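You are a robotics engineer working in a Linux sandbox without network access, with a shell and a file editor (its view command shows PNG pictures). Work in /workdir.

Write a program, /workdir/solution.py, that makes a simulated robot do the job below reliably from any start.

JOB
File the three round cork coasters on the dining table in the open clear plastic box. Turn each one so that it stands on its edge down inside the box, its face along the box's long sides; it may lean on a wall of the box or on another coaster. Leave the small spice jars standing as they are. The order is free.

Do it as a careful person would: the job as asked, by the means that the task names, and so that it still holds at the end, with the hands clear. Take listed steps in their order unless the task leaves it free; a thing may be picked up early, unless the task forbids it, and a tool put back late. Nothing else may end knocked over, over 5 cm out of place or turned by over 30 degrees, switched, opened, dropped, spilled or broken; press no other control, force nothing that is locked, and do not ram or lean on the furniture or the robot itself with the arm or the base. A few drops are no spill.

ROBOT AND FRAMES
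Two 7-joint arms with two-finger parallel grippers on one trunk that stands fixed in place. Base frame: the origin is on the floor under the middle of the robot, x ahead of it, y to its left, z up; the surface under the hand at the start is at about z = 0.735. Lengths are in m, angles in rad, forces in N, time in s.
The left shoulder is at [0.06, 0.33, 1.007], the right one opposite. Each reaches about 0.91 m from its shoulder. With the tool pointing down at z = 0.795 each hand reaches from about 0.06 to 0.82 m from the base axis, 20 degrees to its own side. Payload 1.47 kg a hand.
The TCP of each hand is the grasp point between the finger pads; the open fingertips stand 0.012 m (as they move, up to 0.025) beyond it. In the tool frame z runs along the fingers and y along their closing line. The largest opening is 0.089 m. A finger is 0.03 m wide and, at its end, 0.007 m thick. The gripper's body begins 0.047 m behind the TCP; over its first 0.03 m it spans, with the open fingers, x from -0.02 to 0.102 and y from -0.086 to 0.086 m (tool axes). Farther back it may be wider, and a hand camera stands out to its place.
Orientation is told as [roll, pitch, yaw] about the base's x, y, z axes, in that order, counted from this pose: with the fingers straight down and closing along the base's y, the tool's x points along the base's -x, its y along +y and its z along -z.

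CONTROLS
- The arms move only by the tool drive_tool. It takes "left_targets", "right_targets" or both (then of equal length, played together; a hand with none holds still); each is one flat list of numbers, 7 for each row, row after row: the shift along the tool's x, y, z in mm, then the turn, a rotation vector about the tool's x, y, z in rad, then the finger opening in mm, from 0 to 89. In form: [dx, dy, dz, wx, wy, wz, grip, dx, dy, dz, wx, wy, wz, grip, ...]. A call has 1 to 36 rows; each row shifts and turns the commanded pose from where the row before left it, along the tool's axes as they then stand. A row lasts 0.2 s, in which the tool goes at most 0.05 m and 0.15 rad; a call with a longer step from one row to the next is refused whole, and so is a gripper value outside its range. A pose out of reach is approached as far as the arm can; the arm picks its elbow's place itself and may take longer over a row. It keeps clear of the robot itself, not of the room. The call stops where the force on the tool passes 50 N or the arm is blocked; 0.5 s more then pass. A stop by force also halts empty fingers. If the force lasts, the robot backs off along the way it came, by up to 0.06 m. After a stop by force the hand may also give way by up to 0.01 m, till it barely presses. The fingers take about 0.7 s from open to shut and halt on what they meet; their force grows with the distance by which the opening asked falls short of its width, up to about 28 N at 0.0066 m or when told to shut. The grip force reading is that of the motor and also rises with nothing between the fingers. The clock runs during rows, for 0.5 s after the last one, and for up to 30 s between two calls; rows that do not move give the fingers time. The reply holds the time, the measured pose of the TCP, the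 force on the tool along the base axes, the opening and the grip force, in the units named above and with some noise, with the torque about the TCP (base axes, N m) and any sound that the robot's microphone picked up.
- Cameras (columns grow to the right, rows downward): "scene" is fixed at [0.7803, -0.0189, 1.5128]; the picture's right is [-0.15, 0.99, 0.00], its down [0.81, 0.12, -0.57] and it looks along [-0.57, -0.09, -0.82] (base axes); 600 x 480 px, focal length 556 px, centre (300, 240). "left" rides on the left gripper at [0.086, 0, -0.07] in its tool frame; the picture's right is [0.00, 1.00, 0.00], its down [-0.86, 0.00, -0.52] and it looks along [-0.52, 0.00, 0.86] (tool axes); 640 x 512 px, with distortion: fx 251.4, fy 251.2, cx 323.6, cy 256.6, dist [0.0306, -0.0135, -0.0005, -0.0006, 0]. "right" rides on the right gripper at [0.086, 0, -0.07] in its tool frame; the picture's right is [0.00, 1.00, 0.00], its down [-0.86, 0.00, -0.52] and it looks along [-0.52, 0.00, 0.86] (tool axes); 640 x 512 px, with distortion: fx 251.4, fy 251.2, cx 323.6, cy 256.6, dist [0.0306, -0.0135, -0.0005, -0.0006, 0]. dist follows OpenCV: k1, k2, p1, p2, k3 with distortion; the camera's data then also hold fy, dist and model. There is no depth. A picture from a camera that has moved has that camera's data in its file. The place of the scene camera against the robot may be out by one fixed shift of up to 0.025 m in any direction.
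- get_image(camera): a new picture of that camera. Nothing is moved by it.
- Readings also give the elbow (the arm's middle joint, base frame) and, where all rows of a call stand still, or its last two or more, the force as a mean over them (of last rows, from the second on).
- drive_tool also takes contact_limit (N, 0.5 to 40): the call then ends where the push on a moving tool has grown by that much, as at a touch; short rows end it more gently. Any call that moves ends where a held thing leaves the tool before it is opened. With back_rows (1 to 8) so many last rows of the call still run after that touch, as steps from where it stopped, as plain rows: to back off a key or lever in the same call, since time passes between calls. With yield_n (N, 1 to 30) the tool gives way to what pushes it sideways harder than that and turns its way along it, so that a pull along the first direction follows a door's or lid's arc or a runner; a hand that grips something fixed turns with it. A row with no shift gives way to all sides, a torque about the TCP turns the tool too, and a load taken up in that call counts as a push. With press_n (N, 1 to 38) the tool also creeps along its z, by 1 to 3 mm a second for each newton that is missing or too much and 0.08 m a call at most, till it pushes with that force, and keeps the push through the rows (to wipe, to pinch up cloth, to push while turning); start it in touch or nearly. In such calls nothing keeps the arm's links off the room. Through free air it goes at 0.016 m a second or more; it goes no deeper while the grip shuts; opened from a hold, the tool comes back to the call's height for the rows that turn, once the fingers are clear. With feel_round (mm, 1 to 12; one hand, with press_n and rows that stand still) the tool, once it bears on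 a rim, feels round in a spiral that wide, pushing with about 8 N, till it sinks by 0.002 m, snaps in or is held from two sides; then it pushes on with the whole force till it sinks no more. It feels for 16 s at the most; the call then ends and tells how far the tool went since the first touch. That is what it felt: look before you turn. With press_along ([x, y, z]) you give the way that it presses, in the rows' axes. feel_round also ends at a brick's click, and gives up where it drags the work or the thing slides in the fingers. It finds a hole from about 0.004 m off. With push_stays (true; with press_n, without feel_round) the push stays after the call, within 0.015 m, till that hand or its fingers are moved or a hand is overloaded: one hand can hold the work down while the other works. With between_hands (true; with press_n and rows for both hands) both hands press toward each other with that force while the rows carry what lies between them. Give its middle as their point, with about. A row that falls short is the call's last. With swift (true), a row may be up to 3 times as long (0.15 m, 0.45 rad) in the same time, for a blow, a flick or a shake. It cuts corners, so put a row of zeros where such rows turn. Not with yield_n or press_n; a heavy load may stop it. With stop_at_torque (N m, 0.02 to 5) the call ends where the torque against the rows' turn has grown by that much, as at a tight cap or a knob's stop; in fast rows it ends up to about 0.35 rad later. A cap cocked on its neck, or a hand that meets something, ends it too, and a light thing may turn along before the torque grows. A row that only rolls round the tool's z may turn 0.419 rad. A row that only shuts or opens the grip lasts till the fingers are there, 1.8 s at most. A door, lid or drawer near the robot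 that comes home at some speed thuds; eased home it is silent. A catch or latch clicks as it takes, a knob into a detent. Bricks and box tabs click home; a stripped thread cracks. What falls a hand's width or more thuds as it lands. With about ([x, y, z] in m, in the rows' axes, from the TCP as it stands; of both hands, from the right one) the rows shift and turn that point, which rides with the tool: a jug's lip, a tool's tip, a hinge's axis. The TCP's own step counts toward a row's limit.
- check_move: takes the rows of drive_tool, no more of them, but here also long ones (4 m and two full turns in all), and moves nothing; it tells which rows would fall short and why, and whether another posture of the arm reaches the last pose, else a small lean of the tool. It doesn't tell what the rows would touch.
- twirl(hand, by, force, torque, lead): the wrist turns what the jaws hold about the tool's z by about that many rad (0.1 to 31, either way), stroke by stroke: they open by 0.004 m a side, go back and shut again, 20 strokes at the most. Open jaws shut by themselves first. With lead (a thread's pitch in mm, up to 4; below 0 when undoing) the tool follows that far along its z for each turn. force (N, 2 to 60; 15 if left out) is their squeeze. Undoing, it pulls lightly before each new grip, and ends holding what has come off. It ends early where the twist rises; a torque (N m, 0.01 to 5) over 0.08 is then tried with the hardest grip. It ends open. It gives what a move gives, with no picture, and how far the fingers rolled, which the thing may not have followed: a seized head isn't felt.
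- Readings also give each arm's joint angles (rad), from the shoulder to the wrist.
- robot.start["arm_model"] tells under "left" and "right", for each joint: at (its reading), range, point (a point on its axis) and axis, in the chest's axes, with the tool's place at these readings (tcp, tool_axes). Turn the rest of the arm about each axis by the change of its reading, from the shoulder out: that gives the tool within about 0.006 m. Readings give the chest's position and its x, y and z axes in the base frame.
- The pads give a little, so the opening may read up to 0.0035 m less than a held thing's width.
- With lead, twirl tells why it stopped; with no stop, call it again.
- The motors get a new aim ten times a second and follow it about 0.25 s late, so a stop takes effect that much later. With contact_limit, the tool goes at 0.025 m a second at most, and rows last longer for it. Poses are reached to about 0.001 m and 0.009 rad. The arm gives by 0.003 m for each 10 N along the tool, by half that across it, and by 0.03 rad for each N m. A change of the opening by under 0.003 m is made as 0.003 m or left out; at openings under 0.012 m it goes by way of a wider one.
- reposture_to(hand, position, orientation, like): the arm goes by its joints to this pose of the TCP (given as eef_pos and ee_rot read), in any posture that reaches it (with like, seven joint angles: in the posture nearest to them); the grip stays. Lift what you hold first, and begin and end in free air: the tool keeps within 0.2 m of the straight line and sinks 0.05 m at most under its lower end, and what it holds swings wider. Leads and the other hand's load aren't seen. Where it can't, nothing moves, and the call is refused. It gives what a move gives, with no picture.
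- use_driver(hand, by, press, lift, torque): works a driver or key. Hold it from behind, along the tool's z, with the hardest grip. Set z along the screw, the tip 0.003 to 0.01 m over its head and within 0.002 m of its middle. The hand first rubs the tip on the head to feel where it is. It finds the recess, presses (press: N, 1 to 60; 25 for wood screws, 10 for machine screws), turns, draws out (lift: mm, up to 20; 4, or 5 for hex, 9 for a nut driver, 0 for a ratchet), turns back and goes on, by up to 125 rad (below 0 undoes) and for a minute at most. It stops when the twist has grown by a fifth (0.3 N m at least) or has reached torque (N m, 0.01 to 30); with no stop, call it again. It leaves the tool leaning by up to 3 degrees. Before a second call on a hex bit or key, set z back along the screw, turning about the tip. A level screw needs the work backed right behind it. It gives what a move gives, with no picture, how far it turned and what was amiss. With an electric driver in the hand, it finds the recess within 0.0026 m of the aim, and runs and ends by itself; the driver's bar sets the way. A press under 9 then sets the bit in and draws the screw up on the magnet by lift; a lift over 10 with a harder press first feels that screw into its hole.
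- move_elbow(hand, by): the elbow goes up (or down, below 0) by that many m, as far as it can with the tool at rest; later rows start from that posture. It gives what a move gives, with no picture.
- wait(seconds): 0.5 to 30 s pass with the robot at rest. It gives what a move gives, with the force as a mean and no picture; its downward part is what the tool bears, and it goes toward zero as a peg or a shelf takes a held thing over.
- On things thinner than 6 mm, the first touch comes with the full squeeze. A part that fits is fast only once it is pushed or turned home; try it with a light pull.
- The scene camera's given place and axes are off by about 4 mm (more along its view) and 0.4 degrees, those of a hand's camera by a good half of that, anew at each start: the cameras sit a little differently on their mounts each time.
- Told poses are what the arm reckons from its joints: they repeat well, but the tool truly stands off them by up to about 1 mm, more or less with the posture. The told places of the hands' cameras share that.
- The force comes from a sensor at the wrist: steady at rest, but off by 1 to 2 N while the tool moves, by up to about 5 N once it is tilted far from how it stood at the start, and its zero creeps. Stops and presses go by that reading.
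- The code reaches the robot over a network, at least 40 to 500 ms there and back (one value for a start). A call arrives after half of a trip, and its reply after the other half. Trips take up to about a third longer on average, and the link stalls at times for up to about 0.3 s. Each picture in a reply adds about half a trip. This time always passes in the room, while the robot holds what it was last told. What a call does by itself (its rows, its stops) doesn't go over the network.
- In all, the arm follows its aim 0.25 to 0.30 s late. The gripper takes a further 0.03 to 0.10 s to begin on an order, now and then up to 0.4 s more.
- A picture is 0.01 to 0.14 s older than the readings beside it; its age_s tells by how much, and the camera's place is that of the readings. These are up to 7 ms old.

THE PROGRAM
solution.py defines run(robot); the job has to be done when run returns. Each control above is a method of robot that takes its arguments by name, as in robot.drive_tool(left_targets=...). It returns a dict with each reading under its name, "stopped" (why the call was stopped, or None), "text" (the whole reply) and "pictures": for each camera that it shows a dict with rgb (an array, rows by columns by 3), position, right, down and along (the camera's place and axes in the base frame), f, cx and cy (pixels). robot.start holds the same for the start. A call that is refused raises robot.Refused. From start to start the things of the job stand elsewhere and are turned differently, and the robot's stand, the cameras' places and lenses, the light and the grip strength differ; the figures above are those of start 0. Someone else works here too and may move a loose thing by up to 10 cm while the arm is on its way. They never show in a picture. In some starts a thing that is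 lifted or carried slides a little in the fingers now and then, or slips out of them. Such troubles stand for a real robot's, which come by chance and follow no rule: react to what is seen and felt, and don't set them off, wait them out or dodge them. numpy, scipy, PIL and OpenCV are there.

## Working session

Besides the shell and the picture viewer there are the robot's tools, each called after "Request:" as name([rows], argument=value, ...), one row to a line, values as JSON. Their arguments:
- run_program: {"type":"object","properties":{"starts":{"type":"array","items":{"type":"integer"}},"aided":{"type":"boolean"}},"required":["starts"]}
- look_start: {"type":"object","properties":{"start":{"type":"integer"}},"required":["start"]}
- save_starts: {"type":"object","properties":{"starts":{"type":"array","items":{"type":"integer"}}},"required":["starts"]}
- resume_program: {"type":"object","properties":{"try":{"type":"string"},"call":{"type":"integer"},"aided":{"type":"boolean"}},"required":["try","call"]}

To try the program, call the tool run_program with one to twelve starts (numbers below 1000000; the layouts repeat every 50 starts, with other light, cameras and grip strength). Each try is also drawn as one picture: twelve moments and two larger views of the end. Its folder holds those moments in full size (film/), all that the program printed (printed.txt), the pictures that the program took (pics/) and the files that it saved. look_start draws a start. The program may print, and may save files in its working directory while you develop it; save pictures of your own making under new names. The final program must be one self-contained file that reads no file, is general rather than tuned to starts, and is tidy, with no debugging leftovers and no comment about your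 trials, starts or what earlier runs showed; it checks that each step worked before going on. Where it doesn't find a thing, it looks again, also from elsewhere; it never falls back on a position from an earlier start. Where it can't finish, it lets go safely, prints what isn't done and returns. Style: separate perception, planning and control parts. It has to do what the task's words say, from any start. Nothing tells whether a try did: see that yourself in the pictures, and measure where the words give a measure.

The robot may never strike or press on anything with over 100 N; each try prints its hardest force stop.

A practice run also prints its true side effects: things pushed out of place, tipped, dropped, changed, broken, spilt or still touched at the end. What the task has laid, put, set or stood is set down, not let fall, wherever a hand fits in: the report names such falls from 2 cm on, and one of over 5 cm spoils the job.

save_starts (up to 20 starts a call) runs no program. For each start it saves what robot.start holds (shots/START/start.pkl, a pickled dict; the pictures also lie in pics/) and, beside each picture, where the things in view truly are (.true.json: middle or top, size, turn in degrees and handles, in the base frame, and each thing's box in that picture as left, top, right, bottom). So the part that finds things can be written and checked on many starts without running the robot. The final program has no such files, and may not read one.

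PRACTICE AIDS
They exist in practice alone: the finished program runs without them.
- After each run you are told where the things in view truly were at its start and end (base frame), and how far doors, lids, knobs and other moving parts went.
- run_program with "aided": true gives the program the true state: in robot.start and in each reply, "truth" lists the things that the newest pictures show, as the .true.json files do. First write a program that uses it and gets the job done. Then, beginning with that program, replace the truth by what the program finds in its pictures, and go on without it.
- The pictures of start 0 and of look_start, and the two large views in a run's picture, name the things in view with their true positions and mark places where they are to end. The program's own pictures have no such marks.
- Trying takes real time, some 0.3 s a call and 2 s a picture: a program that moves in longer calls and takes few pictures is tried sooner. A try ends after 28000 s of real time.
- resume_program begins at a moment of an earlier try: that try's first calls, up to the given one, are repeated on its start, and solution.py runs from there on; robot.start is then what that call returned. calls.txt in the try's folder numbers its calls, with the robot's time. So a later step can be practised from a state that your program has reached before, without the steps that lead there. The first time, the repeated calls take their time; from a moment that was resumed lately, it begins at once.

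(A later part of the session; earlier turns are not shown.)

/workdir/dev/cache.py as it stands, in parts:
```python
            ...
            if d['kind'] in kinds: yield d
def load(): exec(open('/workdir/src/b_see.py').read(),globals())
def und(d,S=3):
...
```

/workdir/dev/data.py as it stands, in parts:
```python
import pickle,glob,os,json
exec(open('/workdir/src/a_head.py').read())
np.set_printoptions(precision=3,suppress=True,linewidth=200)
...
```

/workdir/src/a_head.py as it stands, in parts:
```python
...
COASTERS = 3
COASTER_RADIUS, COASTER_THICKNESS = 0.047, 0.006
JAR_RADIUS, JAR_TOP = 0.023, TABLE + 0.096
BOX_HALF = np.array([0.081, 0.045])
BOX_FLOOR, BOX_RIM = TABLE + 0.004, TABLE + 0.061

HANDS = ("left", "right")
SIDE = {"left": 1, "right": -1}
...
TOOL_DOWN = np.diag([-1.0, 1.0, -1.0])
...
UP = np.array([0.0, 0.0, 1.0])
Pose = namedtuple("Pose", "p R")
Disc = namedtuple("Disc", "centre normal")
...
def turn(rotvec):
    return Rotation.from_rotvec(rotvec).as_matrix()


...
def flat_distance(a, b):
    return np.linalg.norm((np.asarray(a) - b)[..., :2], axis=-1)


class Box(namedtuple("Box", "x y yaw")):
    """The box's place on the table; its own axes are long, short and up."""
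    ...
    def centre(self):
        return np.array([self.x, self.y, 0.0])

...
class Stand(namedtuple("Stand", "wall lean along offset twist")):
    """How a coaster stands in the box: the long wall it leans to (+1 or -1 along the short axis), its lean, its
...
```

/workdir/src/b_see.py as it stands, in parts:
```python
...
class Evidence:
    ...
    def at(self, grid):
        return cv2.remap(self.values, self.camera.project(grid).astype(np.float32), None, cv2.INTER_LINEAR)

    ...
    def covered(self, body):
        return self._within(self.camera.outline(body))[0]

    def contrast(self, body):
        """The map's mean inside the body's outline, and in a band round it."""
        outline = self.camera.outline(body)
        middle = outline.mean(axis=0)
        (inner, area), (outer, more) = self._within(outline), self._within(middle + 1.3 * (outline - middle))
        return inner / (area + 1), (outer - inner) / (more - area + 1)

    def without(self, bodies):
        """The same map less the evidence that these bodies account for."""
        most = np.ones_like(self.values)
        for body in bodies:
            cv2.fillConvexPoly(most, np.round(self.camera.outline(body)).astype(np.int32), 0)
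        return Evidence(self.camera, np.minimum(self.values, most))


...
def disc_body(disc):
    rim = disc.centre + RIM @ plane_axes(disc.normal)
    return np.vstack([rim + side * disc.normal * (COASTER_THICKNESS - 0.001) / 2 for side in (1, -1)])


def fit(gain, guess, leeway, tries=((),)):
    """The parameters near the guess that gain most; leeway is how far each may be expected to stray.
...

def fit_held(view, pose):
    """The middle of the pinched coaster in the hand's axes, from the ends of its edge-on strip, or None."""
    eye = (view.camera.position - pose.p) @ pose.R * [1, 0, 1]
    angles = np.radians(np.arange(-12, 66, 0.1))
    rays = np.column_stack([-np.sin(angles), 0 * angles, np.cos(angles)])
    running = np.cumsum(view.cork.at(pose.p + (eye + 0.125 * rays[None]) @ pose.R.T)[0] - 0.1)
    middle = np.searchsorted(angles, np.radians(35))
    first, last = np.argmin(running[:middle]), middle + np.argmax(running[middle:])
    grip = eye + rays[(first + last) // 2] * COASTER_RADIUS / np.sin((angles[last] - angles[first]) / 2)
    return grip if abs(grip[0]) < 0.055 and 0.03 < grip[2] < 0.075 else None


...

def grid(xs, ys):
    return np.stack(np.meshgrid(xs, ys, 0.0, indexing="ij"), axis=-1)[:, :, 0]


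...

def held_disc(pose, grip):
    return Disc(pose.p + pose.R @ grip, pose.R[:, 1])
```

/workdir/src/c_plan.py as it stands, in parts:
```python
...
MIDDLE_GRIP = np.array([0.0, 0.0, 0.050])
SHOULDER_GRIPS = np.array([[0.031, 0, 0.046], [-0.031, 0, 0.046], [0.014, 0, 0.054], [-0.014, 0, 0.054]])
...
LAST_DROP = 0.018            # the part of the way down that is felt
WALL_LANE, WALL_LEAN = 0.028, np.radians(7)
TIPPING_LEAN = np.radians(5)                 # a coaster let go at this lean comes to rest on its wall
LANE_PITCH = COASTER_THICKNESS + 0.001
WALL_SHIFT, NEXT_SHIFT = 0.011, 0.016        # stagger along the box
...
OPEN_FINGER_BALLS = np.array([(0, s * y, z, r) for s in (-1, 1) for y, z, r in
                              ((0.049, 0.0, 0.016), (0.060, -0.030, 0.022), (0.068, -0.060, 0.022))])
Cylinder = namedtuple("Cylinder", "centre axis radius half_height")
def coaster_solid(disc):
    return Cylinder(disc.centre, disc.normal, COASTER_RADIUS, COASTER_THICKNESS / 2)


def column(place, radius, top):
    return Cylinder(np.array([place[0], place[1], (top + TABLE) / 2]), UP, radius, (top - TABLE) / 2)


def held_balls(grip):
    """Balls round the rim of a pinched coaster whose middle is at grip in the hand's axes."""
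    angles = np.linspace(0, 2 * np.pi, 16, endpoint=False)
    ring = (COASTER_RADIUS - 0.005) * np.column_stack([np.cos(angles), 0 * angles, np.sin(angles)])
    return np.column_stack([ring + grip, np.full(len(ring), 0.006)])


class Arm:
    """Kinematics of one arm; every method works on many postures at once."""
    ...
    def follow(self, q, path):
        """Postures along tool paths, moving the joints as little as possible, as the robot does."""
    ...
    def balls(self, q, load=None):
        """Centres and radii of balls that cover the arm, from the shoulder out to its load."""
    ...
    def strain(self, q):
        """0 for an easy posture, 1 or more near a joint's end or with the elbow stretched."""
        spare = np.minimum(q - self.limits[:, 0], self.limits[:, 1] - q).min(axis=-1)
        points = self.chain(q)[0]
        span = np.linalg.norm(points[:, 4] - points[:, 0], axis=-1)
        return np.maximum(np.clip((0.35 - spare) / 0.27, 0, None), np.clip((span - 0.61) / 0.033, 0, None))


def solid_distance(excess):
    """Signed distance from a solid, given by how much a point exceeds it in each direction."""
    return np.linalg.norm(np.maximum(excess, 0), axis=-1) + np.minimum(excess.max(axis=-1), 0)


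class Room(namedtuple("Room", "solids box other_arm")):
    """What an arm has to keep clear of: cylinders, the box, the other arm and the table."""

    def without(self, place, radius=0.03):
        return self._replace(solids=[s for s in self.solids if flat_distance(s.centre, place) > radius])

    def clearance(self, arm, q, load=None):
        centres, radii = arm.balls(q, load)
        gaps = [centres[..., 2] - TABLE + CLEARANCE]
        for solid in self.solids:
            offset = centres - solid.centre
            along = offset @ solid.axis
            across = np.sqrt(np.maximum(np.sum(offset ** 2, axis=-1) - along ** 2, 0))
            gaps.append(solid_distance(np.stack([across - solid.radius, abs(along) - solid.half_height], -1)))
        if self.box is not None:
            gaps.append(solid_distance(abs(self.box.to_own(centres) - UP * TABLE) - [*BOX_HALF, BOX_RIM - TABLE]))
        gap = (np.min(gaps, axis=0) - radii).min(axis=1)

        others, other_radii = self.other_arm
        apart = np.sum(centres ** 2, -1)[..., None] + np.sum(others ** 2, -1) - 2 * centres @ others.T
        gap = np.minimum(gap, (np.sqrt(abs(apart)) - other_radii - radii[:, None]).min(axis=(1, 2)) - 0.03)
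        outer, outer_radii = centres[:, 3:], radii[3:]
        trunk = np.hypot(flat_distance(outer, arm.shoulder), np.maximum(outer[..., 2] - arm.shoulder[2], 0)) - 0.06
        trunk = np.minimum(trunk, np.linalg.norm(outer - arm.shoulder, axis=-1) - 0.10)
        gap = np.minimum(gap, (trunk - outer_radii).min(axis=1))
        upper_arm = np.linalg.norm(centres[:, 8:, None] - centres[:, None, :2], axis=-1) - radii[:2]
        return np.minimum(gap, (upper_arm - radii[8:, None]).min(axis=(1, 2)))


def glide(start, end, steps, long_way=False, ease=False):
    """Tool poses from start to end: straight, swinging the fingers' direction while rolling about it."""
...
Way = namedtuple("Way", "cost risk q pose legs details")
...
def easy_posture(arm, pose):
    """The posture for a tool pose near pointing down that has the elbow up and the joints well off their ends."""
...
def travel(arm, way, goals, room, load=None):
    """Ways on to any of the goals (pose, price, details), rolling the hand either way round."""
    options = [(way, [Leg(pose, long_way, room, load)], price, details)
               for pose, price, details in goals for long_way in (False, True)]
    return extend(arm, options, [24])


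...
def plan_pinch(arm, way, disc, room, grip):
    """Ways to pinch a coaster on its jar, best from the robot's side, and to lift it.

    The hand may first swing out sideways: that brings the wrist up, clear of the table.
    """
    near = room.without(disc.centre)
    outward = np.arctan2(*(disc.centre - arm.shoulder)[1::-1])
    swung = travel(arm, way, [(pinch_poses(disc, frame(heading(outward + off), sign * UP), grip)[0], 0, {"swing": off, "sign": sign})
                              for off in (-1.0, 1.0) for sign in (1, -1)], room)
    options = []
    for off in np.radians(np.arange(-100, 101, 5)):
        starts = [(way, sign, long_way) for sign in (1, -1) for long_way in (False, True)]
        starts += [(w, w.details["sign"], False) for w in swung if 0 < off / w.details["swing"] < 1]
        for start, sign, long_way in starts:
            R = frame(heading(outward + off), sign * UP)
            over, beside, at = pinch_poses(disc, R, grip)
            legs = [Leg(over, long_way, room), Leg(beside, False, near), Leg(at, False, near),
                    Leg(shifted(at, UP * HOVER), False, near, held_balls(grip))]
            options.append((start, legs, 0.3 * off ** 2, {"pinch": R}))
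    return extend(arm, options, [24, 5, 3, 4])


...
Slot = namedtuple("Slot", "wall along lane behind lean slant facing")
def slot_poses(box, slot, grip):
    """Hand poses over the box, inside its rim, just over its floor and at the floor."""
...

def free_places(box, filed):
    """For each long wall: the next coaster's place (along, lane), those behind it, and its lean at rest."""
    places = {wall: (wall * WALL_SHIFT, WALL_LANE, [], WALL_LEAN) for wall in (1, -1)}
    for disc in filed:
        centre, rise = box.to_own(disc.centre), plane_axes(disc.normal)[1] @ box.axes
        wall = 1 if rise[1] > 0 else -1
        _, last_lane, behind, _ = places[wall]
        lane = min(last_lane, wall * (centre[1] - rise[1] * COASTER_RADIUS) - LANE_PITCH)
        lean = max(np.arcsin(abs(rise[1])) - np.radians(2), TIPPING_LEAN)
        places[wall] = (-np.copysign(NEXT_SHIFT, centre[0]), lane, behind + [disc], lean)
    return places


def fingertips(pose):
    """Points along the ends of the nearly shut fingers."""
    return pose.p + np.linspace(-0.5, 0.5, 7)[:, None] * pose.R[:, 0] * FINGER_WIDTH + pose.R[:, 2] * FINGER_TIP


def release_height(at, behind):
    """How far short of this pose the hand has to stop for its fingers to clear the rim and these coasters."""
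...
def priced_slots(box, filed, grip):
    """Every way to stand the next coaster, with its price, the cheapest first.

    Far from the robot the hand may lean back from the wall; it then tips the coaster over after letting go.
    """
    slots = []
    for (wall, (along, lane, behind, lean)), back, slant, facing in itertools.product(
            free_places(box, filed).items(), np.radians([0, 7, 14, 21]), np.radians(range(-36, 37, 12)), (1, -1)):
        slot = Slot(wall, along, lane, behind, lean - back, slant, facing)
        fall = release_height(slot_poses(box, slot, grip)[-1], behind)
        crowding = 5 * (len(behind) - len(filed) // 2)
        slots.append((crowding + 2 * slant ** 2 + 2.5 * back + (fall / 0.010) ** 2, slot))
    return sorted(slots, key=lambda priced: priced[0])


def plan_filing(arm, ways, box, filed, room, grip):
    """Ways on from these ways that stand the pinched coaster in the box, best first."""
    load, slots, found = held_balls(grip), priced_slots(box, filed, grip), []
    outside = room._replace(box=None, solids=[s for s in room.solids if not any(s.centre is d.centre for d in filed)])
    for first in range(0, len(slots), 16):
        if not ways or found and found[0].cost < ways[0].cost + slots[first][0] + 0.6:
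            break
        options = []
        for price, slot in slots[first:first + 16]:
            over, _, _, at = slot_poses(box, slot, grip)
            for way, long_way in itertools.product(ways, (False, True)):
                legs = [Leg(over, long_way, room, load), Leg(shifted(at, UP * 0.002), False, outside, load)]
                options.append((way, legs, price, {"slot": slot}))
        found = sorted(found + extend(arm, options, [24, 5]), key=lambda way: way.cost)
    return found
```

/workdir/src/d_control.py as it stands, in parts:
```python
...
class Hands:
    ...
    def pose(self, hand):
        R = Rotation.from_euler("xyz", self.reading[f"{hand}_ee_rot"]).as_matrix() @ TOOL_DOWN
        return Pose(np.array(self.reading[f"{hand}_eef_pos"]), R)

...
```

View /workdir/dev/v.png

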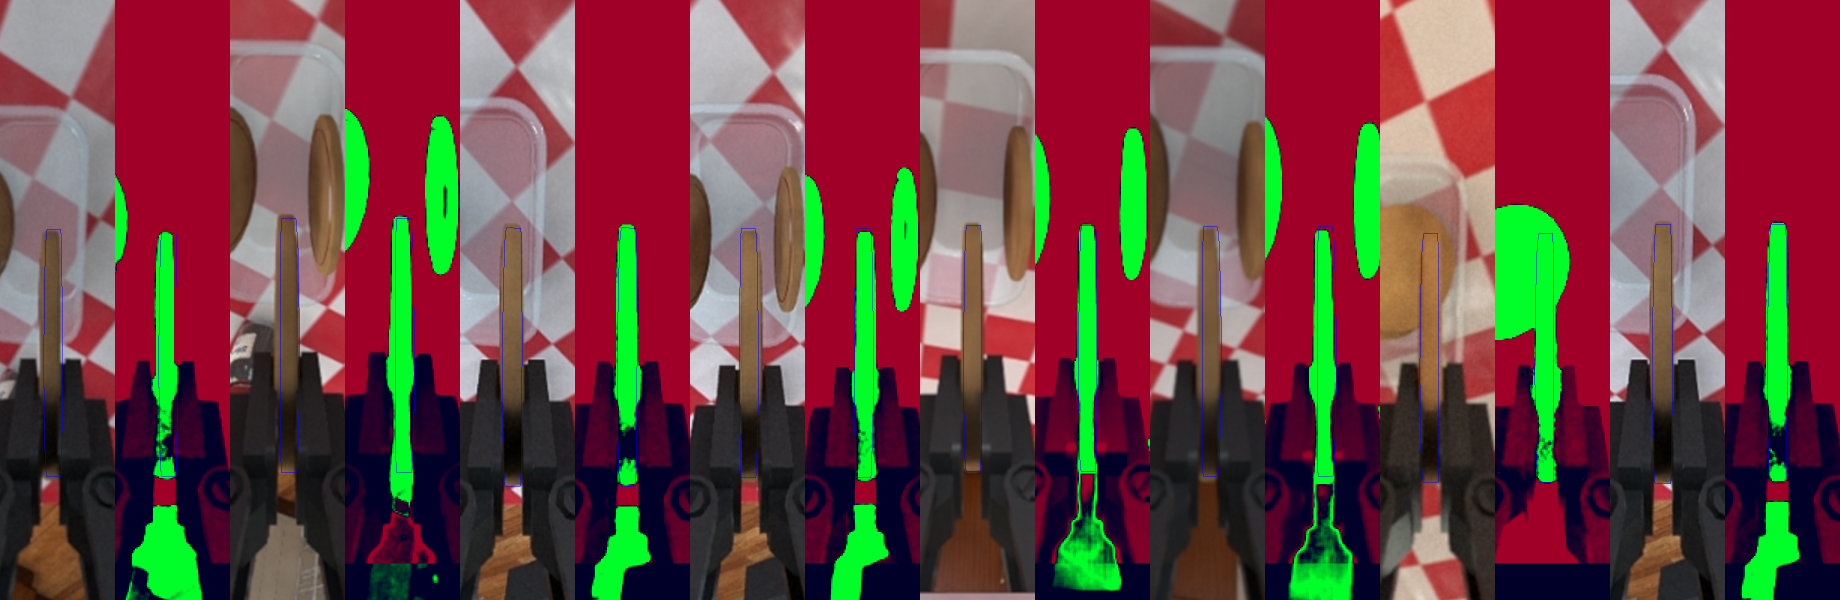

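```bash
cd /workdir; python - <<'E'
s=open('src/b_see.py').read()
a=s.index("def fit_held("); b=s.index("def grid(")
s=s[:a]+'''def held_disc(pose, grip):
    return Disc(pose.p + pose.R @ grip, pose.R[:, 1])


def fit_held(view, pose, taken):
    """The middle of the pinched coaster in the hand's axes, from the ends of its edge-on strip, or None.

    It may have slid since it was taken, but not deeper into the fingers.
    """
    eye = (view.camera.position - pose.p) @ pose.R * [1, 0, 1]
    angles = np.radians(np.arange(-15, 66, 0.1))
    rays = np.column_stack([-np.sin(angles), 0 * angles, np.cos(angles)])
    clear = angles[view.cork.at(pose.p + (eye + 0.125 * rays[None]) @ pose.R.T)[0] < -0.4]
    far = clear[clear < np.radians(35)].max(initial=angles[0])
    near = clear[clear > np.radians(35)].min(initial=angles[-1])
    depth = max(COASTER_RADIUS * np.cos((near + far) / 2) / np.sin((near - far) / 2) - 0.001, taken[2] - 0.002 - eye[2])
    grip = eye + [-(COASTER_RADIUS + depth * np.sin(far)) / np.cos(far), 0, depth]
    return grip if abs(grip[0]) < 0.055 and grip[2] < 0.075 else None


def fit_standing(view, box, guess, others):
    """How a coaster stands near the guess, and whether it shows there beside these other discs."""
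    cork = view.cork.without([disc_body(disc) for disc in others])

    def body(place):
        return disc_body(Stand(guess.wall, *place).disc(box))

    place = fit(lambda p: cork.covered(body(p)), [WALL_LEAN, guess.along, guess.offset, 0],
                [0.1, 0.01, 0.002, 0.03], itertools.product(range(8), range(-3, 4)))
    shows = view.cork.contrast(body(place))[0] > 0.65 and cork.contrast(body(place))[0] > 0.06
    return Stand(guess.wall, *place), shows


def follow_standing(view, box, known, held):
    """The known coasters in the box as they now stand, as far as they show past the held one."""
    stands = list(known)
    for index, guess in enumerate(known):
        stand, shows = fit_standing(view, box, guess, [held] + [s.disc(box) for s in stands if s is not guess])
        if shows:
            stands[index] = stand
    return stands


def find_standing(view, box, expected):
    """All the coasters in the box, whether they stand as expected or not."""
    stands = list(expected)
    for _ in 2 * expected:
        if stands:
            stand, shows = fit_standing(view, box, stands.pop(0), [s.disc(box) for s in stands])
            stands += [stand] * shows
    for wall in (1, -1, 1, -1):
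        if len(stands) < COASTERS:
            stand, shows = fit_standing(view, box, Stand(wall, WALL_LEAN, 0, WALL_OFFSET, 0), [s.disc(box) for s in stands])
            stands += [stand] * shows
    return stands


'''+s[b:]
s=s[:s.rindex("\n\ndef held_disc")]
s=s.replace("stands += [stand] * shows","stands += [stand] if shows else []")
open('src/b_see.py','w').write(s+"\n\n")
s=open('src/a_head.py').read()
s=s.replace("TABLE + 0.061\n","TABLE + 0.061\nWALL_LEAN, WALL_OFFSET = np.radians(7), 0.035      # of a coaster that stands against a long wall\n")
open('src/a_head.py','w').write(s)

s=open('src/c_plan.py').read()
s=s.replace("WALL_LANE, WALL_LEAN = 0.028, np.radians(7)\n","")
a=s.index("def free_places("); b=s.index("def fingertips(")
s=s[:a]+'''def free_slot(box, filed, wall):
    """The next free place at this wall, with the hand straight behind the coaster."""
    row = [stand for stand in filed if stand.wall == wall]
    if not row:
        return Slot(wall, wall * WALL_SHIFT, Stand(wall, WALL_LEAN, 0, WALL_OFFSET, 0).lane, [], WALL_LEAN, 0, 1)
    front = min(row, key=lambda stand: stand.lane)
    return Slot(wall, -np.copysign(NEXT_SHIFT, front.along), front.lane - LANE_PITCH, [stand.disc(box) for stand in row],
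                max(front.lean - np.radians(2), TIPPING_LEAN), 0, 1)


'''+s[b:]
s=s.replace('''    for (wall, (along, lane, behind, lean)), back, slant, facing in itertools.product(
            free_places(box, filed).items(), np.radians([0, 7, 14, 21]), np.radians(range(-36, 37, 12)), (1, -1)):
        slot = Slot(wall, along, lane, behind, lean - back, slant, facing)
        fall = release_height(slot_poses(box, slot, grip)[-1], behind)
        crowding = 5 * (len(behind) - len(filed) // 2)
''','''    for free, back, slant, facing in itertools.product([free_slot(box, filed, wall) for wall in (1, -1)],
                                                       np.radians([0, 7, 14, 21]), np.radians(range(-36, 37, 12)), (1, -1)):
        slot = free._replace(lean=free.lean - back, slant=slant, facing=facing)
        fall = release_height(slot_poses(box, slot, grip)[-1], slot.behind)
        crowding = 5 * (len(slot.behind) - len(filed) // 2)
''')
s=s.replace('''    outside = room._replace(box=None, solids=[s for s in room.solids if not any(s.centre is d.centre for d in filed)])
''','''    outside = room._replace(box=None, filed=[])
''')
s=s.replace('"solids box other_arm"','"solids box filed other_arm"').replace("for solid in self.solids:","for solid in self.solids + [coaster_solid(stand.disc(self.box)) for stand in self.filed]:")
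s=s.replace("cylinders, the box, the other arm and the table.","cylinders, the box and what stands in it, the other arm and the table.")
s=s.replace("def plan_filing(arm, ways, box, filed, room, grip):","def plan_filing(arm, ways, room, grip):").replace("    load, slots, found = held_balls(grip), priced_slots(box, filed, grip), []","    load, slots, found = held_balls(grip), priced_slots(room.box, room.filed, grip), []").replace("over, _, _, at = slot_poses(box, slot, grip)","over, _, _, at = slot_poses(room.box, slot, grip)")
s=s.replace('''    for off in np.radians(np.arange(-100, 101, 5)):
''','''    for off in np.radians(np.arange(-75, 76, 5)) - outward:
''')
s=s.replace("Ways to pinch a coaster on its jar, best from the robot's side, and to lift it.","Ways to pinch a coaster on its jar and to lift it, from the robot's side, where the table is bare.")
s=s.rstrip()+'''


def plan_next(arms, ways, rooms, lying):
    """The best way to file one more coaster; its details name the hand, the coaster and the grip."""
    best, room = None, rooms[HANDS[0]]
    paired = {stand.wall for stand in room.filed} == {1, -1}
    for grip in SHOULDER_GRIPS if paired else [MIDDLE_GRIP]:
        for disc in sorted(lying, key=lambda disc: flat_distance(disc.centre, room.box.centre)):
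            for hand in HANDS:
                start = ways[hand]._replace(details={"hand": hand, "disc": disc, "grip": grip})
                pinched = plan_pinch(arms[hand], start, disc, rooms[hand], grip)
                for way in plan_filing(arms[hand], pinched[:4], rooms[hand].without(disc.centre), grip)[:1]:
                    if best is None or way.cost < best.cost:
                        best = way
            if best and best.cost < 2.5:
                break
        if best and best.cost < 2.0:
            break
    return best


def plan_inspection(arm, way, room):
    """Ways to a pose from which the hand's camera looks down into the box."""
    slots = [Slot(1, 0, 0, [], lean, slant, facing) for lean in (0, 0.2, -0.2) for slant in (0, 0.35, -0.35) for facing in (1, -1)]
    return travel(arm, way, [(slot_poses(room.box, slot, MIDDLE_GRIP)[0], 3 * slot.lean ** 2 + slot.slant ** 2, {}) for slot in slots], room)


def station(hand, place, tilt):
    """A pose high over the table, place being mirrored for the right hand, whose camera looks down and inwards."""
    side = SIDE[hand]
    return Pose(np.multiply(place, [1, side, 1]), turn([-side * tilt, 0, 0]) @ turn(-side * UP * np.pi / 2) @ TOOL_DOWN)


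PARKING = ((0.42, 0.42, 1.06), 0.3)
LOOKOUTS = [((0.50, 0.15, 1.07), 0.08), ((0.62, 0.30, 1.02), 0.0), ((0.40, 0.40, 1.07), -0.1)]


'''
s=s.replace("rooms[hand].without(disc.centre), grip)[:1]","rooms[hand].without(disc), grip)[:1]")
s=s.replace('''    def without(self, place, radius=0.03):
        return self._replace(solids=[s for s in self.solids if flat_distance(s.centre, place) > radius])
''','''    def without(self, disc):
        return self._replace(solids=[s for s in self.solids if np.linalg.norm(s.centre - disc.centre) > 0.01])

    def cleared(self, place):
        """The room without whatever is at this place on the table."""
        return self._replace(solids=[s for s in self.solids if flat_distance(s.centre, place) > 0.03])
''').replace("near = room.without(disc.centre)","near = room.cleared(disc.centre)")
open('src/c_plan.py','w').write(s)
E
cat > dev/plan_test.py <<'E'
import sys,json,pickle,time
for f in ('a_head','c_plan'): exec(open(f'src/{f}.py').read())
np.set_printoptions(precision=2,suppress=True,linewidth=200)
for s in map(int,sys.argv[1:]):
    st=pickle.load(open(f'shots/{s}/start.pkl','rb')); T=json.load(open(f'shots/{s}/pics/000_scene.true.json'))['things']
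    ALL={t['name']+str(t.get('centre')):t for c in ('scene','left','right') for t in json.load(open(f'shots/{s}/pics/000_{c}.true.json'))['things']}
    clutter=[Cylinder(np.array(t['centre']),UP,max(t['size'][:2])/2,t['size'][2]/2) for t in ALL.values() if 'centre' in t and 'size' in t and not any(k in t['name'] for k in('coaster','jar','food box','table','cloth')) and t['centre'][2]>.74 and max(t['size'])<.5]
    arms={h:Arm(st,h) for h in HANDS}; pose={h:station(h,*PARKING) for h in HANDS}; q={h:easy_posture(arms[h],pose[h]) for h in HANDS}
    if s==0:
        for L in LOOKOUTS: print(L,[arms[h].strain(easy_posture(arms[h],station(h,*L))[None]) for h in HANDS])
    todo=[Disc(np.array(t['centre']),UP) for t in T if t['name']=='cork coaster']; jars=[d.centre for d in todo]
    b=[t for t in T if t['name']=='food box' and 'centre' in t][0]; box=Box(*b['centre'][:2],np.radians(b['yaw'])); filed=[]
    def room(h):
        o='left' if h=='right' else 'right'; c,r=arms[o].balls(q[o][None],OPEN_FINGER_BALLS)
        return Room([coaster_solid(d) for d in todo]+[column(j,JAR_RADIUS,JAR_TOP) for j in jars]+[column([-.03,0],.04,1.6),column(arms[o].shoulder,.08,1.08)],box,filed,(c[0],r))
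    def here(h): return Way(0,0,q[h],pose[h],[],{})
    out=f'{s} {np.array(box)}'; gap=1
    while todo:
        t0=time.time(); w=plan_next(arms,{h:here(h) for h in HANDS},{h:room(h) for h in HANDS},todo)
        if not w: out+=f' FAILED'; break
        h,d,G,R,sl=(w.details[k] for k in ('hand','disc','grip','pinch','slot'))
        qq,P=q[h],pose[h]
        for leg in w.legs:
            path=glide(P,leg.end,24,leg.long_way); Q=arms[h].follow(qq[None],Pose(path.p[None],path.R[None]))[0][0]; qq,P=Q[-1],leg.end
            c,r=arms[h].balls(Q,leg.load)
            for k in clutter: gap=min(gap,(solid_distance(np.stack([flat_distance(c,k.centre)-k.radius,abs(c[...,2]-k.centre[2])-k.half_height],-1))-r).min())
        out+=' | %s c%.1f h%3.0f sl%3.0f ln%3.0f f%.0f %.0fs'%(h[0],w.cost,np.degrees(np.arctan2(R[1,2],R[0,2])),np.degrees(sl.slant),np.degrees(sl.lean),1000*release_height(slot_poses(box,sl,G)[-1],sl.behind),time.time()-t0)
        todo=[x for x in todo if x is not d]
        filed.append(Stand(sl.wall,.14,sl.along,sl.lane+.008,0))
    print(out,G[0],'clutter %.2f'%gap,'insp',[len(plan_inspection(arms[h],here(h),room(h))) for h in HANDS],flush=True)
E
export OMP_NUM_THREADS=1 OPENBLAS_NUM_THREADS=1; (python dev/plan_test.py $(seq 0 19) > dev/p1.txt 2>&1 & python dev/plan_test.py $(seq 20 39) > dev/p2.txt 2>&1; wait); cat dev/p1.txt dev/p2.txt
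```

```text
((0.5, 0.15, 1.07), 0.08) [array([0.]), array([0.])]
((0.62, 0.3, 1.02), 0.0) [array([0.]), array([0.])]
((0.4, 0.4, 1.07), -0.1) [array([0.]), array([0.])]
0 [ 0.51 -0.04 -1.08] | l c1.4 h-70 sl-12 ln  7 f0 1s | r c1.5 h 60 sl 12 ln  7 f0 1s | l c2.4 h-70 sl-12 ln  6 f2 1s 0.031 clutter 0.13 insp [13, 18]
1 [0.68 0.12 2.86] | l c1.5 h-65 sl  0 ln  7 f0 0s | r c1.6 h 65 sl 12 ln  7 f0 1s FAILED 0.0 clutter 0.11 insp [9, 2]
2 [0.52 0.02 2.71] | l c1.4 h-65 sl  0 ln  7 f0 1s | r c1.4 h 65 sl  0 ln  7 f0 1s FAILED 0.0 clutter 0.11 insp [15, 16]
3 [ 0.55  0.21 -1.57] | l c1.4 h-60 sl  0 ln  7 f0 1s | r c1.6 h 65 sl 12 ln  7 f0 1s | r c2.4 h 70 sl 12 ln  6 f2 1s 0.031 clutter 0.11 insp [19, 6]
4 [ 0.51 -0.12 -3.02] | r c1.4 h 55 sl  0 ln  7 f0 0s | l c1.4 h-70 sl  0 ln  7 f0 1s | l c2.4 h-70 sl  0 ln  6 f4 1s 0.031 clutter 0.14 insp [12, 16]
5 [ 0.64  0.04 -1.5 ] | l c1.4 h-70 sl-12 ln  7 f0 1s | r c2.1 h 60 sl 24 ln  0 f0 1s | l c2.4 h-70 sl  0 ln  6 f4 1s 0.031 clutter 0.13 insp [12, 8]
6 [0.71 0.02 1.22] | l c1.4 h-65 sl  0 ln  7 f0 0s | l c2.4 h-70 sl 12 ln-14 f0 1s | r c1.6 h 50 sl-12 ln  6 f2 0s 0.031 clutter 0.13 insp [6, 6]
7 [ 0.55 -0.27  1.64] | r c1.4 h 60 sl  0 ln  7 f0 0s | l c1.9 h-70 sl 12 ln  7 f0 1s | r c2.8 h-50 sl 12 ln  6 f2 1s -0.031 clutter 0.11 insp [2, 18]
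8 [ 0.57  0.14 -1.19] | l c1.4 h-70 sl  0 ln  7 f0 1s | r c1.6 h 60 sl 12 ln  7 f0 1s | l c2.4 h-70 sl-12 ln  6 f2 1s 0.031 clutter 1.00 insp [18, 8]
9 [0.66 0.18 1.2 ] | l c1.4 h-65 sl  0 ln  7 f0 0s | r c2.3 h 65 sl-36 ln  7 f2 1s FAILED 0.0 clutter 0.11 insp [12, 2]
10 [0.65 0.02 2.39] | l c1.4 h-65 sl 12 ln  7 f0 0s | l c1.6 h-70 sl  0 ln  7 f0 1s | r c1.7 h 50 sl-12 ln  6 f2 0s 0.031 clutter 1.00 insp [7, 10]
11 [ 0.59  0.12 -2.27] | l c1.4 h-65 sl  0 ln  7 f0 1s | r c1.6 h 65 sl 12 ln  7 f0 1s FAILED 0.0 clutter 1.00 insp [16, 5]
12 [ 0.51 -0.03  0.07] | r c1.4 h 65 sl  0 ln  7 f0 1s | l c1.4 h-65 sl  0 ln  7 f0 1s FAILED 0.0 clutter 0.11 insp [16, 18]
13 [0.72 0.16 1.24] | l c1.4 h-60 sl  0 ln  7 f0 1s | l c2.1 h-75 sl  0 ln -7 f0 1s | r c2.1 h 60 sl-24 ln  6 f5 2s -0.014 clutter 0.14 insp [10, 0]
14 [ 0.63  0.15 -1.41] | l c1.4 h-65 sl-12 ln  7 f0 1s | r c2.4 h 65 sl 24 ln -7 f0 1s FAILED 0.0 clutter 1.00 insp [16, 4]
15 [ 0.77  0.09 -3.  ] | l c1.5 h-60 sl 12 ln  7 f0 0s | l c2.0 h-75 sl 24 ln  7 f0 0s | r c2.9 h 55 sl 12 ln-15 f4 2s 0.031 clutter 1.00 insp [4, 0]
16 [0.62 0.07 2.51] | l c1.5 h-65 sl  0 ln  7 f0 1s | r c1.5 h 65 sl  0 ln  7 f0 1s FAILED 0.0 clutter 0.11 insp [9, 8]
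17 [ 0.51 -0.01  0.14] | r c1.4 h 65 sl  0 ln  7 f0 1s | l c1.4 h-65 sl  0 ln  7 f0 1s FAILED 0.0 clutter 1.00 insp [16, 18]
18 [0.59 0.09 1.22] | l c1.4 h-65 sl 12 ln  7 f0 1s | r c1.5 h 65 sl-12 ln  7 f0 1s FAILED 0.0 clutter 0.11 insp [18, 10]
19 [ 0.61  0.15 -2.29] | l c1.4 h-65 sl  0 ln  7 f0 0s | r c1.6 h 65 sl 12 ln  7 f0 1s FAILED 0.0 clutter 1.00 insp [16, 5]
20 [0.6  0.14 3.04] | l c1.4 h-65 sl  0 ln  7 f0 1s | r c1.5 h 65 sl  0 ln  7 f0 1s FAILED 0.0 clutter 1.00 insp [13, 6]
21 [ 0.55  0.09 -1.66] | l c1.4 h-65 sl-12 ln  7 f0 1s | r c1.5 h 65 sl 12 ln  7 f0 1s FAILED 0.0 clutter 0.11 insp [18, 12]
22 [0.71 0.1  1.55] | l c1.4 h-65 sl 12 ln  7 f0 0s | r c2.6 h 65 sl-12 ln-14 f0 1s FAILED 0.0 clutter 0.11 insp [10, 2]
23 [ 0.57 -0.19  1.5 ] | r c1.4 h 65 sl  0 ln  7 f0 0s | l c1.6 h-65 sl 12 ln  7 f0 1s FAILED 0.0 clutter 0.11 insp [6, 18]
24 [ 0.5  -0.1  -2.43] | r c1.4 h 60 sl 12 ln  7 f0 1s | l c1.4 h-70 sl-12 ln  7 f0 1s | l c2.4 h-70 sl  0 ln  6 f4 1s 0.031 clutter 0.13 insp [12, 15]
25 [ 0.69  0.03 -3.12] | l c1.5 h-65 sl 12 ln  7 f0 0s | r c1.6 h 65 sl 12 ln  7 f0 1s FAILED 0.0 clutter 0.11 insp [8, 8]
26 [ 0.46 -0.02 -1.5 ] | r c1.4 h 65 sl 12 ln  7 f0 1s | l c2.3 h-65 sl  0 ln-14 f0 1s FAILED 0.0 clutter 0.11 insp [17, 18]
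27 [ 0.62  0.17 -1.83] | l c1.4 h-55 sl  0 ln  7 f0 1s | l c1.5 h-75 sl  0 ln  7 f0 1s | r c1.6 h 65 sl 12 ln  6 f2 0s 0.031 clutter 1.00 insp [18, 4]
28 [0.53 0.01 1.05] | l c1.4 h-65 sl 12 ln  7 f0 1s | r c1.4 h 65 sl-12 ln  7 f0 1s FAILED 0.0 clutter 0.11 insp [18, 14]
29 [ 0.6  -0.02 -0.07] | l c1.9 h-65 sl  0 ln  7 f0 1s | l c1.6 h-70 sl-12 ln  7 f0 0s | r c1.7 h 50 sl  0 ln  6 f4 0s 0.031 clutter 1.00 insp [10, 14]
30 [0.73 0.15 0.16] | l c1.5 h-60 sl-12 ln  7 f0 0s | r c1.9 h 70 sl-24 ln  7 f0 1s | l c2.8 h 50 sl-12 ln  6 f2 1s -0.031 clutter 0.10 insp [8, 2]
31 [ 0.61  0.12 -2.65] | l c1.4 h-65 sl  0 ln  7 f0 1s | r c1.6 h 65 sl 12 ln  7 f0 1s FAILED 0.0 clutter 0.11 insp [16, 6]
32 [0.74 0.14 0.37] | l c1.5 h-65 sl  0 ln  7 f0 0s | r c2.0 h 65 sl-24 ln  7 f0 1s FAILED 0.0 clutter 0.11 insp [8, 0]
33 [0.61 0.1  1.97] | l c1.4 h-65 sl 12 ln  7 f0 1s | r c1.5 h 65 sl-12 ln  7 f0 1s FAILED 0.0 clutter 0.11 insp [16, 8]
34 [ 0.72  0.14 -1.66] | l c1.4 h-55 sl-12 ln  7 f0 1s | l c2.1 h-75 sl  0 ln -7 f0 1s | r c2.1 h 65 sl 24 ln  6 f5 2s -0.014 clutter 0.13 insp [8, 2]
35 [ 0.67  0.03 -1.5 ] | l c1.4 h-70 sl-12 ln  7 f0 1s | r c2.2 h 60 sl 12 ln -7 f0 1s | l c2.4 h-70 sl  0 ln  6 f4 1s 0.031 clutter 1.00 insp [10, 8]
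36 [ 0.51 -0.01  2.16] | r c1.4 h 65 sl-12 ln  7 f0 1s | l c1.5 h-60 sl 12 ln  7 f0 1s | r c2.3 h 70 sl-12 ln  6 f2 2s 0.031 clutter 0.09 insp [12, 18]
37 [0.62 0.13 2.51] | l c1.4 h-70 sl 12 ln  7 f0 1s | r c1.6 h 60 sl-12 ln  7 f0 1s | l c2.3 h-70 sl 12 ln  6 f2 1s 0.031 clutter 1.00 insp [10, 6]
38 [ 0.58  0.09 -0.98] | l c1.4 h-65 sl  0 ln  7 f0 1s | r c1.5 h 65 sl 12 ln  7 f0 1s FAILED 0.0 clutter 0.11 insp [14, 12]
39 [ 0.61  0.13 -2.72] | l c1.4 h-65 sl  0 ln  7 f0 1s | r c1.6 h 65 sl 12 ln  7 f0 1s FAILED 0.0 clutter 0.11 insp [16, 6]
```

```bash
cd /workdir; sed -i 's/np.radians(np.arange(-75, 76, 5)) - outward/np.radians(np.arange(-110, 111, 5)) - outward/' src/c_plan.py
export OMP_NUM_THREADS=1 OPENBLAS_NUM_THREADS=1; (python dev/plan_test.py $(seq 0 19) > dev/p1.txt 2>&1 & python dev/plan_test.py $(seq 20 39) > dev/p2.txt 2>&1; wait); cat dev/p1.txt dev/p2.txt | sed 's/|[^|]*|[^|]*|/|/; s/insp.*//' 
```

```text
((0.5, 0.15, 1.07), 0.08) [array([0.]), array([0.])]
((0.62, 0.3, 1.02), 0.0) [array([0.]), array([0.])]
((0.4, 0.4, 1.07), -0.1) [array([0.]), array([0.])]
0 [ 0.51 -0.04 -1.08] | r c1.6 h 50 sl 12 ln  6 f2 1s 0.031 clutter 0.13 
1 [0.68 0.12 2.86] | r c2.3 h 60 sl 12 ln -8 f3 2s 0.031 clutter 0.10 
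2 [0.52 0.02 2.71] | r c1.6 h 60 sl-12 ln  6 f2 1s 0.031 clutter 0.10 
3 [ 0.55  0.21 -1.57] | r c1.6 h 65 sl 12 ln  6 f2 1s 0.031 clutter 0.08 
4 [ 0.51 -0.12 -3.02] | l c1.5 h-65 sl  0 ln  6 f4 1s 0.031 clutter 0.14 
5 [ 0.64  0.04 -1.5 ] | r c1.6 h 50 sl 12 ln  6 f2 1s 0.031 clutter 0.13 
6 [0.71 0.02 1.22] | r c1.6 h 50 sl-12 ln  6 f2 1s 0.031 clutter 0.13 
7 [ 0.55 -0.27  1.64] | l c2.3 h-75 sl 12 ln -8 f3 2s -0.031 clutter 0.10 
8 [ 0.57  0.14 -1.19] | r c1.7 h 50 sl 12 ln  6 f2 1s 0.031 clutter 1.00 
9 [0.66 0.18 1.2 ] | r c1.7 h 60 sl-12 ln  6 f2 0s 0.031 clutter 0.10 
10 [0.65 0.02 2.39] | r c1.7 h 50 sl-12 ln  6 f2 1s 0.031 clutter 1.00 
11 [ 0.59  0.12 -2.27] | r c1.7 h 60 sl 12 ln  6 f2 1s 0.031 clutter 1.00 
12 [ 0.51 -0.03  0.07] | l c1.5 h-60 sl  0 ln  6 f4 1s 0.031 clutter 0.11 
13 [0.72 0.16 1.24] | r c2.1 h 60 sl-24 ln  6 f5 2s -0.014 clutter 0.14 
14 [ 0.63  0.15 -1.41] | r c1.6 h 60 sl 12 ln  6 f2 1s 0.031 clutter 1.00 
15 [ 0.77  0.09 -3.  ] | r c2.9 h 55 sl 12 ln-15 f4 2s 0.031 clutter 1.00 
16 [0.62 0.07 2.51] | r c1.7 h 60 sl  0 ln  6 f4 1s 0.031 clutter 0.10 
17 [ 0.51 -0.01  0.14] | l c1.5 h-60 sl  0 ln  6 f4 1s 0.031 clutter 1.00 
18 [0.59 0.09 1.22] | r c1.6 h 60 sl-12 ln  6 f2 1s 0.031 clutter 0.10 
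19 [ 0.61  0.15 -2.29] | r c1.7 h 60 sl 12 ln  6 f2 1s 0.031 clutter 1.00 
20 [0.6  0.14 3.04] | r c2.0 h 60 sl 12 ln -1 f2 2s 0.031 clutter 1.00 
21 [ 0.55  0.09 -1.66] | r c1.6 h 60 sl 12 ln  6 f2 1s 0.031 clutter 0.10 
22 [0.71 0.1  1.55] | r c1.7 h 60 sl-12 ln  6 f2 0s 0.031 clutter 0.10 
23 [ 0.57 -0.19  1.5 ] | l c1.9 h-60 sl 12 ln -1 f2 1s 0.031 clutter 0.11 
24 [ 0.5  -0.1  -2.43] | l c1.6 h-70 sl  0 ln  6 f4 1s 0.031 clutter 0.13 
25 [ 0.69  0.03 -3.12] | r c1.7 h 60 sl 12 ln  6 f2 1s 0.031 clutter 0.10 
26 [ 0.46 -0.02 -1.5 ] | l c1.5 h-60 sl-12 ln  6 f2 1s 0.031 clutter 0.11 
27 [ 0.62  0.17 -1.83] | r c1.6 h 65 sl 12 ln  6 f2 1s 0.031 clutter 1.00 
28 [0.53 0.01 1.05] | r c1.6 h 60 sl-12 ln  6 f2 1s 0.031 clutter 0.10 
29 [ 0.6  -0.02 -0.07] | r c1.7 h 50 sl  0 ln  6 f4 1s 0.031 clutter 1.00 
30 [0.73 0.15 0.16] | r c2.8 h 65 sl-12 ln-15 f4 2s 0.031 clutter 0.08 
31 [ 0.61  0.12 -2.65] | r c1.7 h 60 sl 12 ln  6 f2 1s 0.031 clutter 0.10 
32 [0.74 0.14 0.37] | r c2.6 h 65 sl-24 ln  6 f5 2s 0.014 clutter 0.10 
33 [0.61 0.1  1.97] | r c1.6 h 60 sl-12 ln  6 f2 1s 0.031 clutter 0.10 
34 [ 0.72  0.14 -1.66] | r c2.1 h 65 sl 24 ln  6 f5 2s -0.014 clutter 0.13 
35 [ 0.67  0.03 -1.5 ] | r c1.6 h 50 sl 12 ln  6 f2 1s 0.031 clutter 1.00 
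36 [ 0.51 -0.01  2.16] | l c1.5 h-55 sl 12 ln  6 f2 1s 0.031 clutter 0.11 
37 [0.62 0.13 2.51] | r c1.9 h 55 sl  0 ln  6 f4 1s 0.031 clutter 1.00 
38 [ 0.58  0.09 -0.98] | r c1.6 h 60 sl 12 ln  6 f2 1s 0.031 clutter 0.10 
39 [ 0.61  0.13 -2.72] | r c1.7 h 60 sl 12 ln  6 f2 1s 0.031 clutter 0.10 
```

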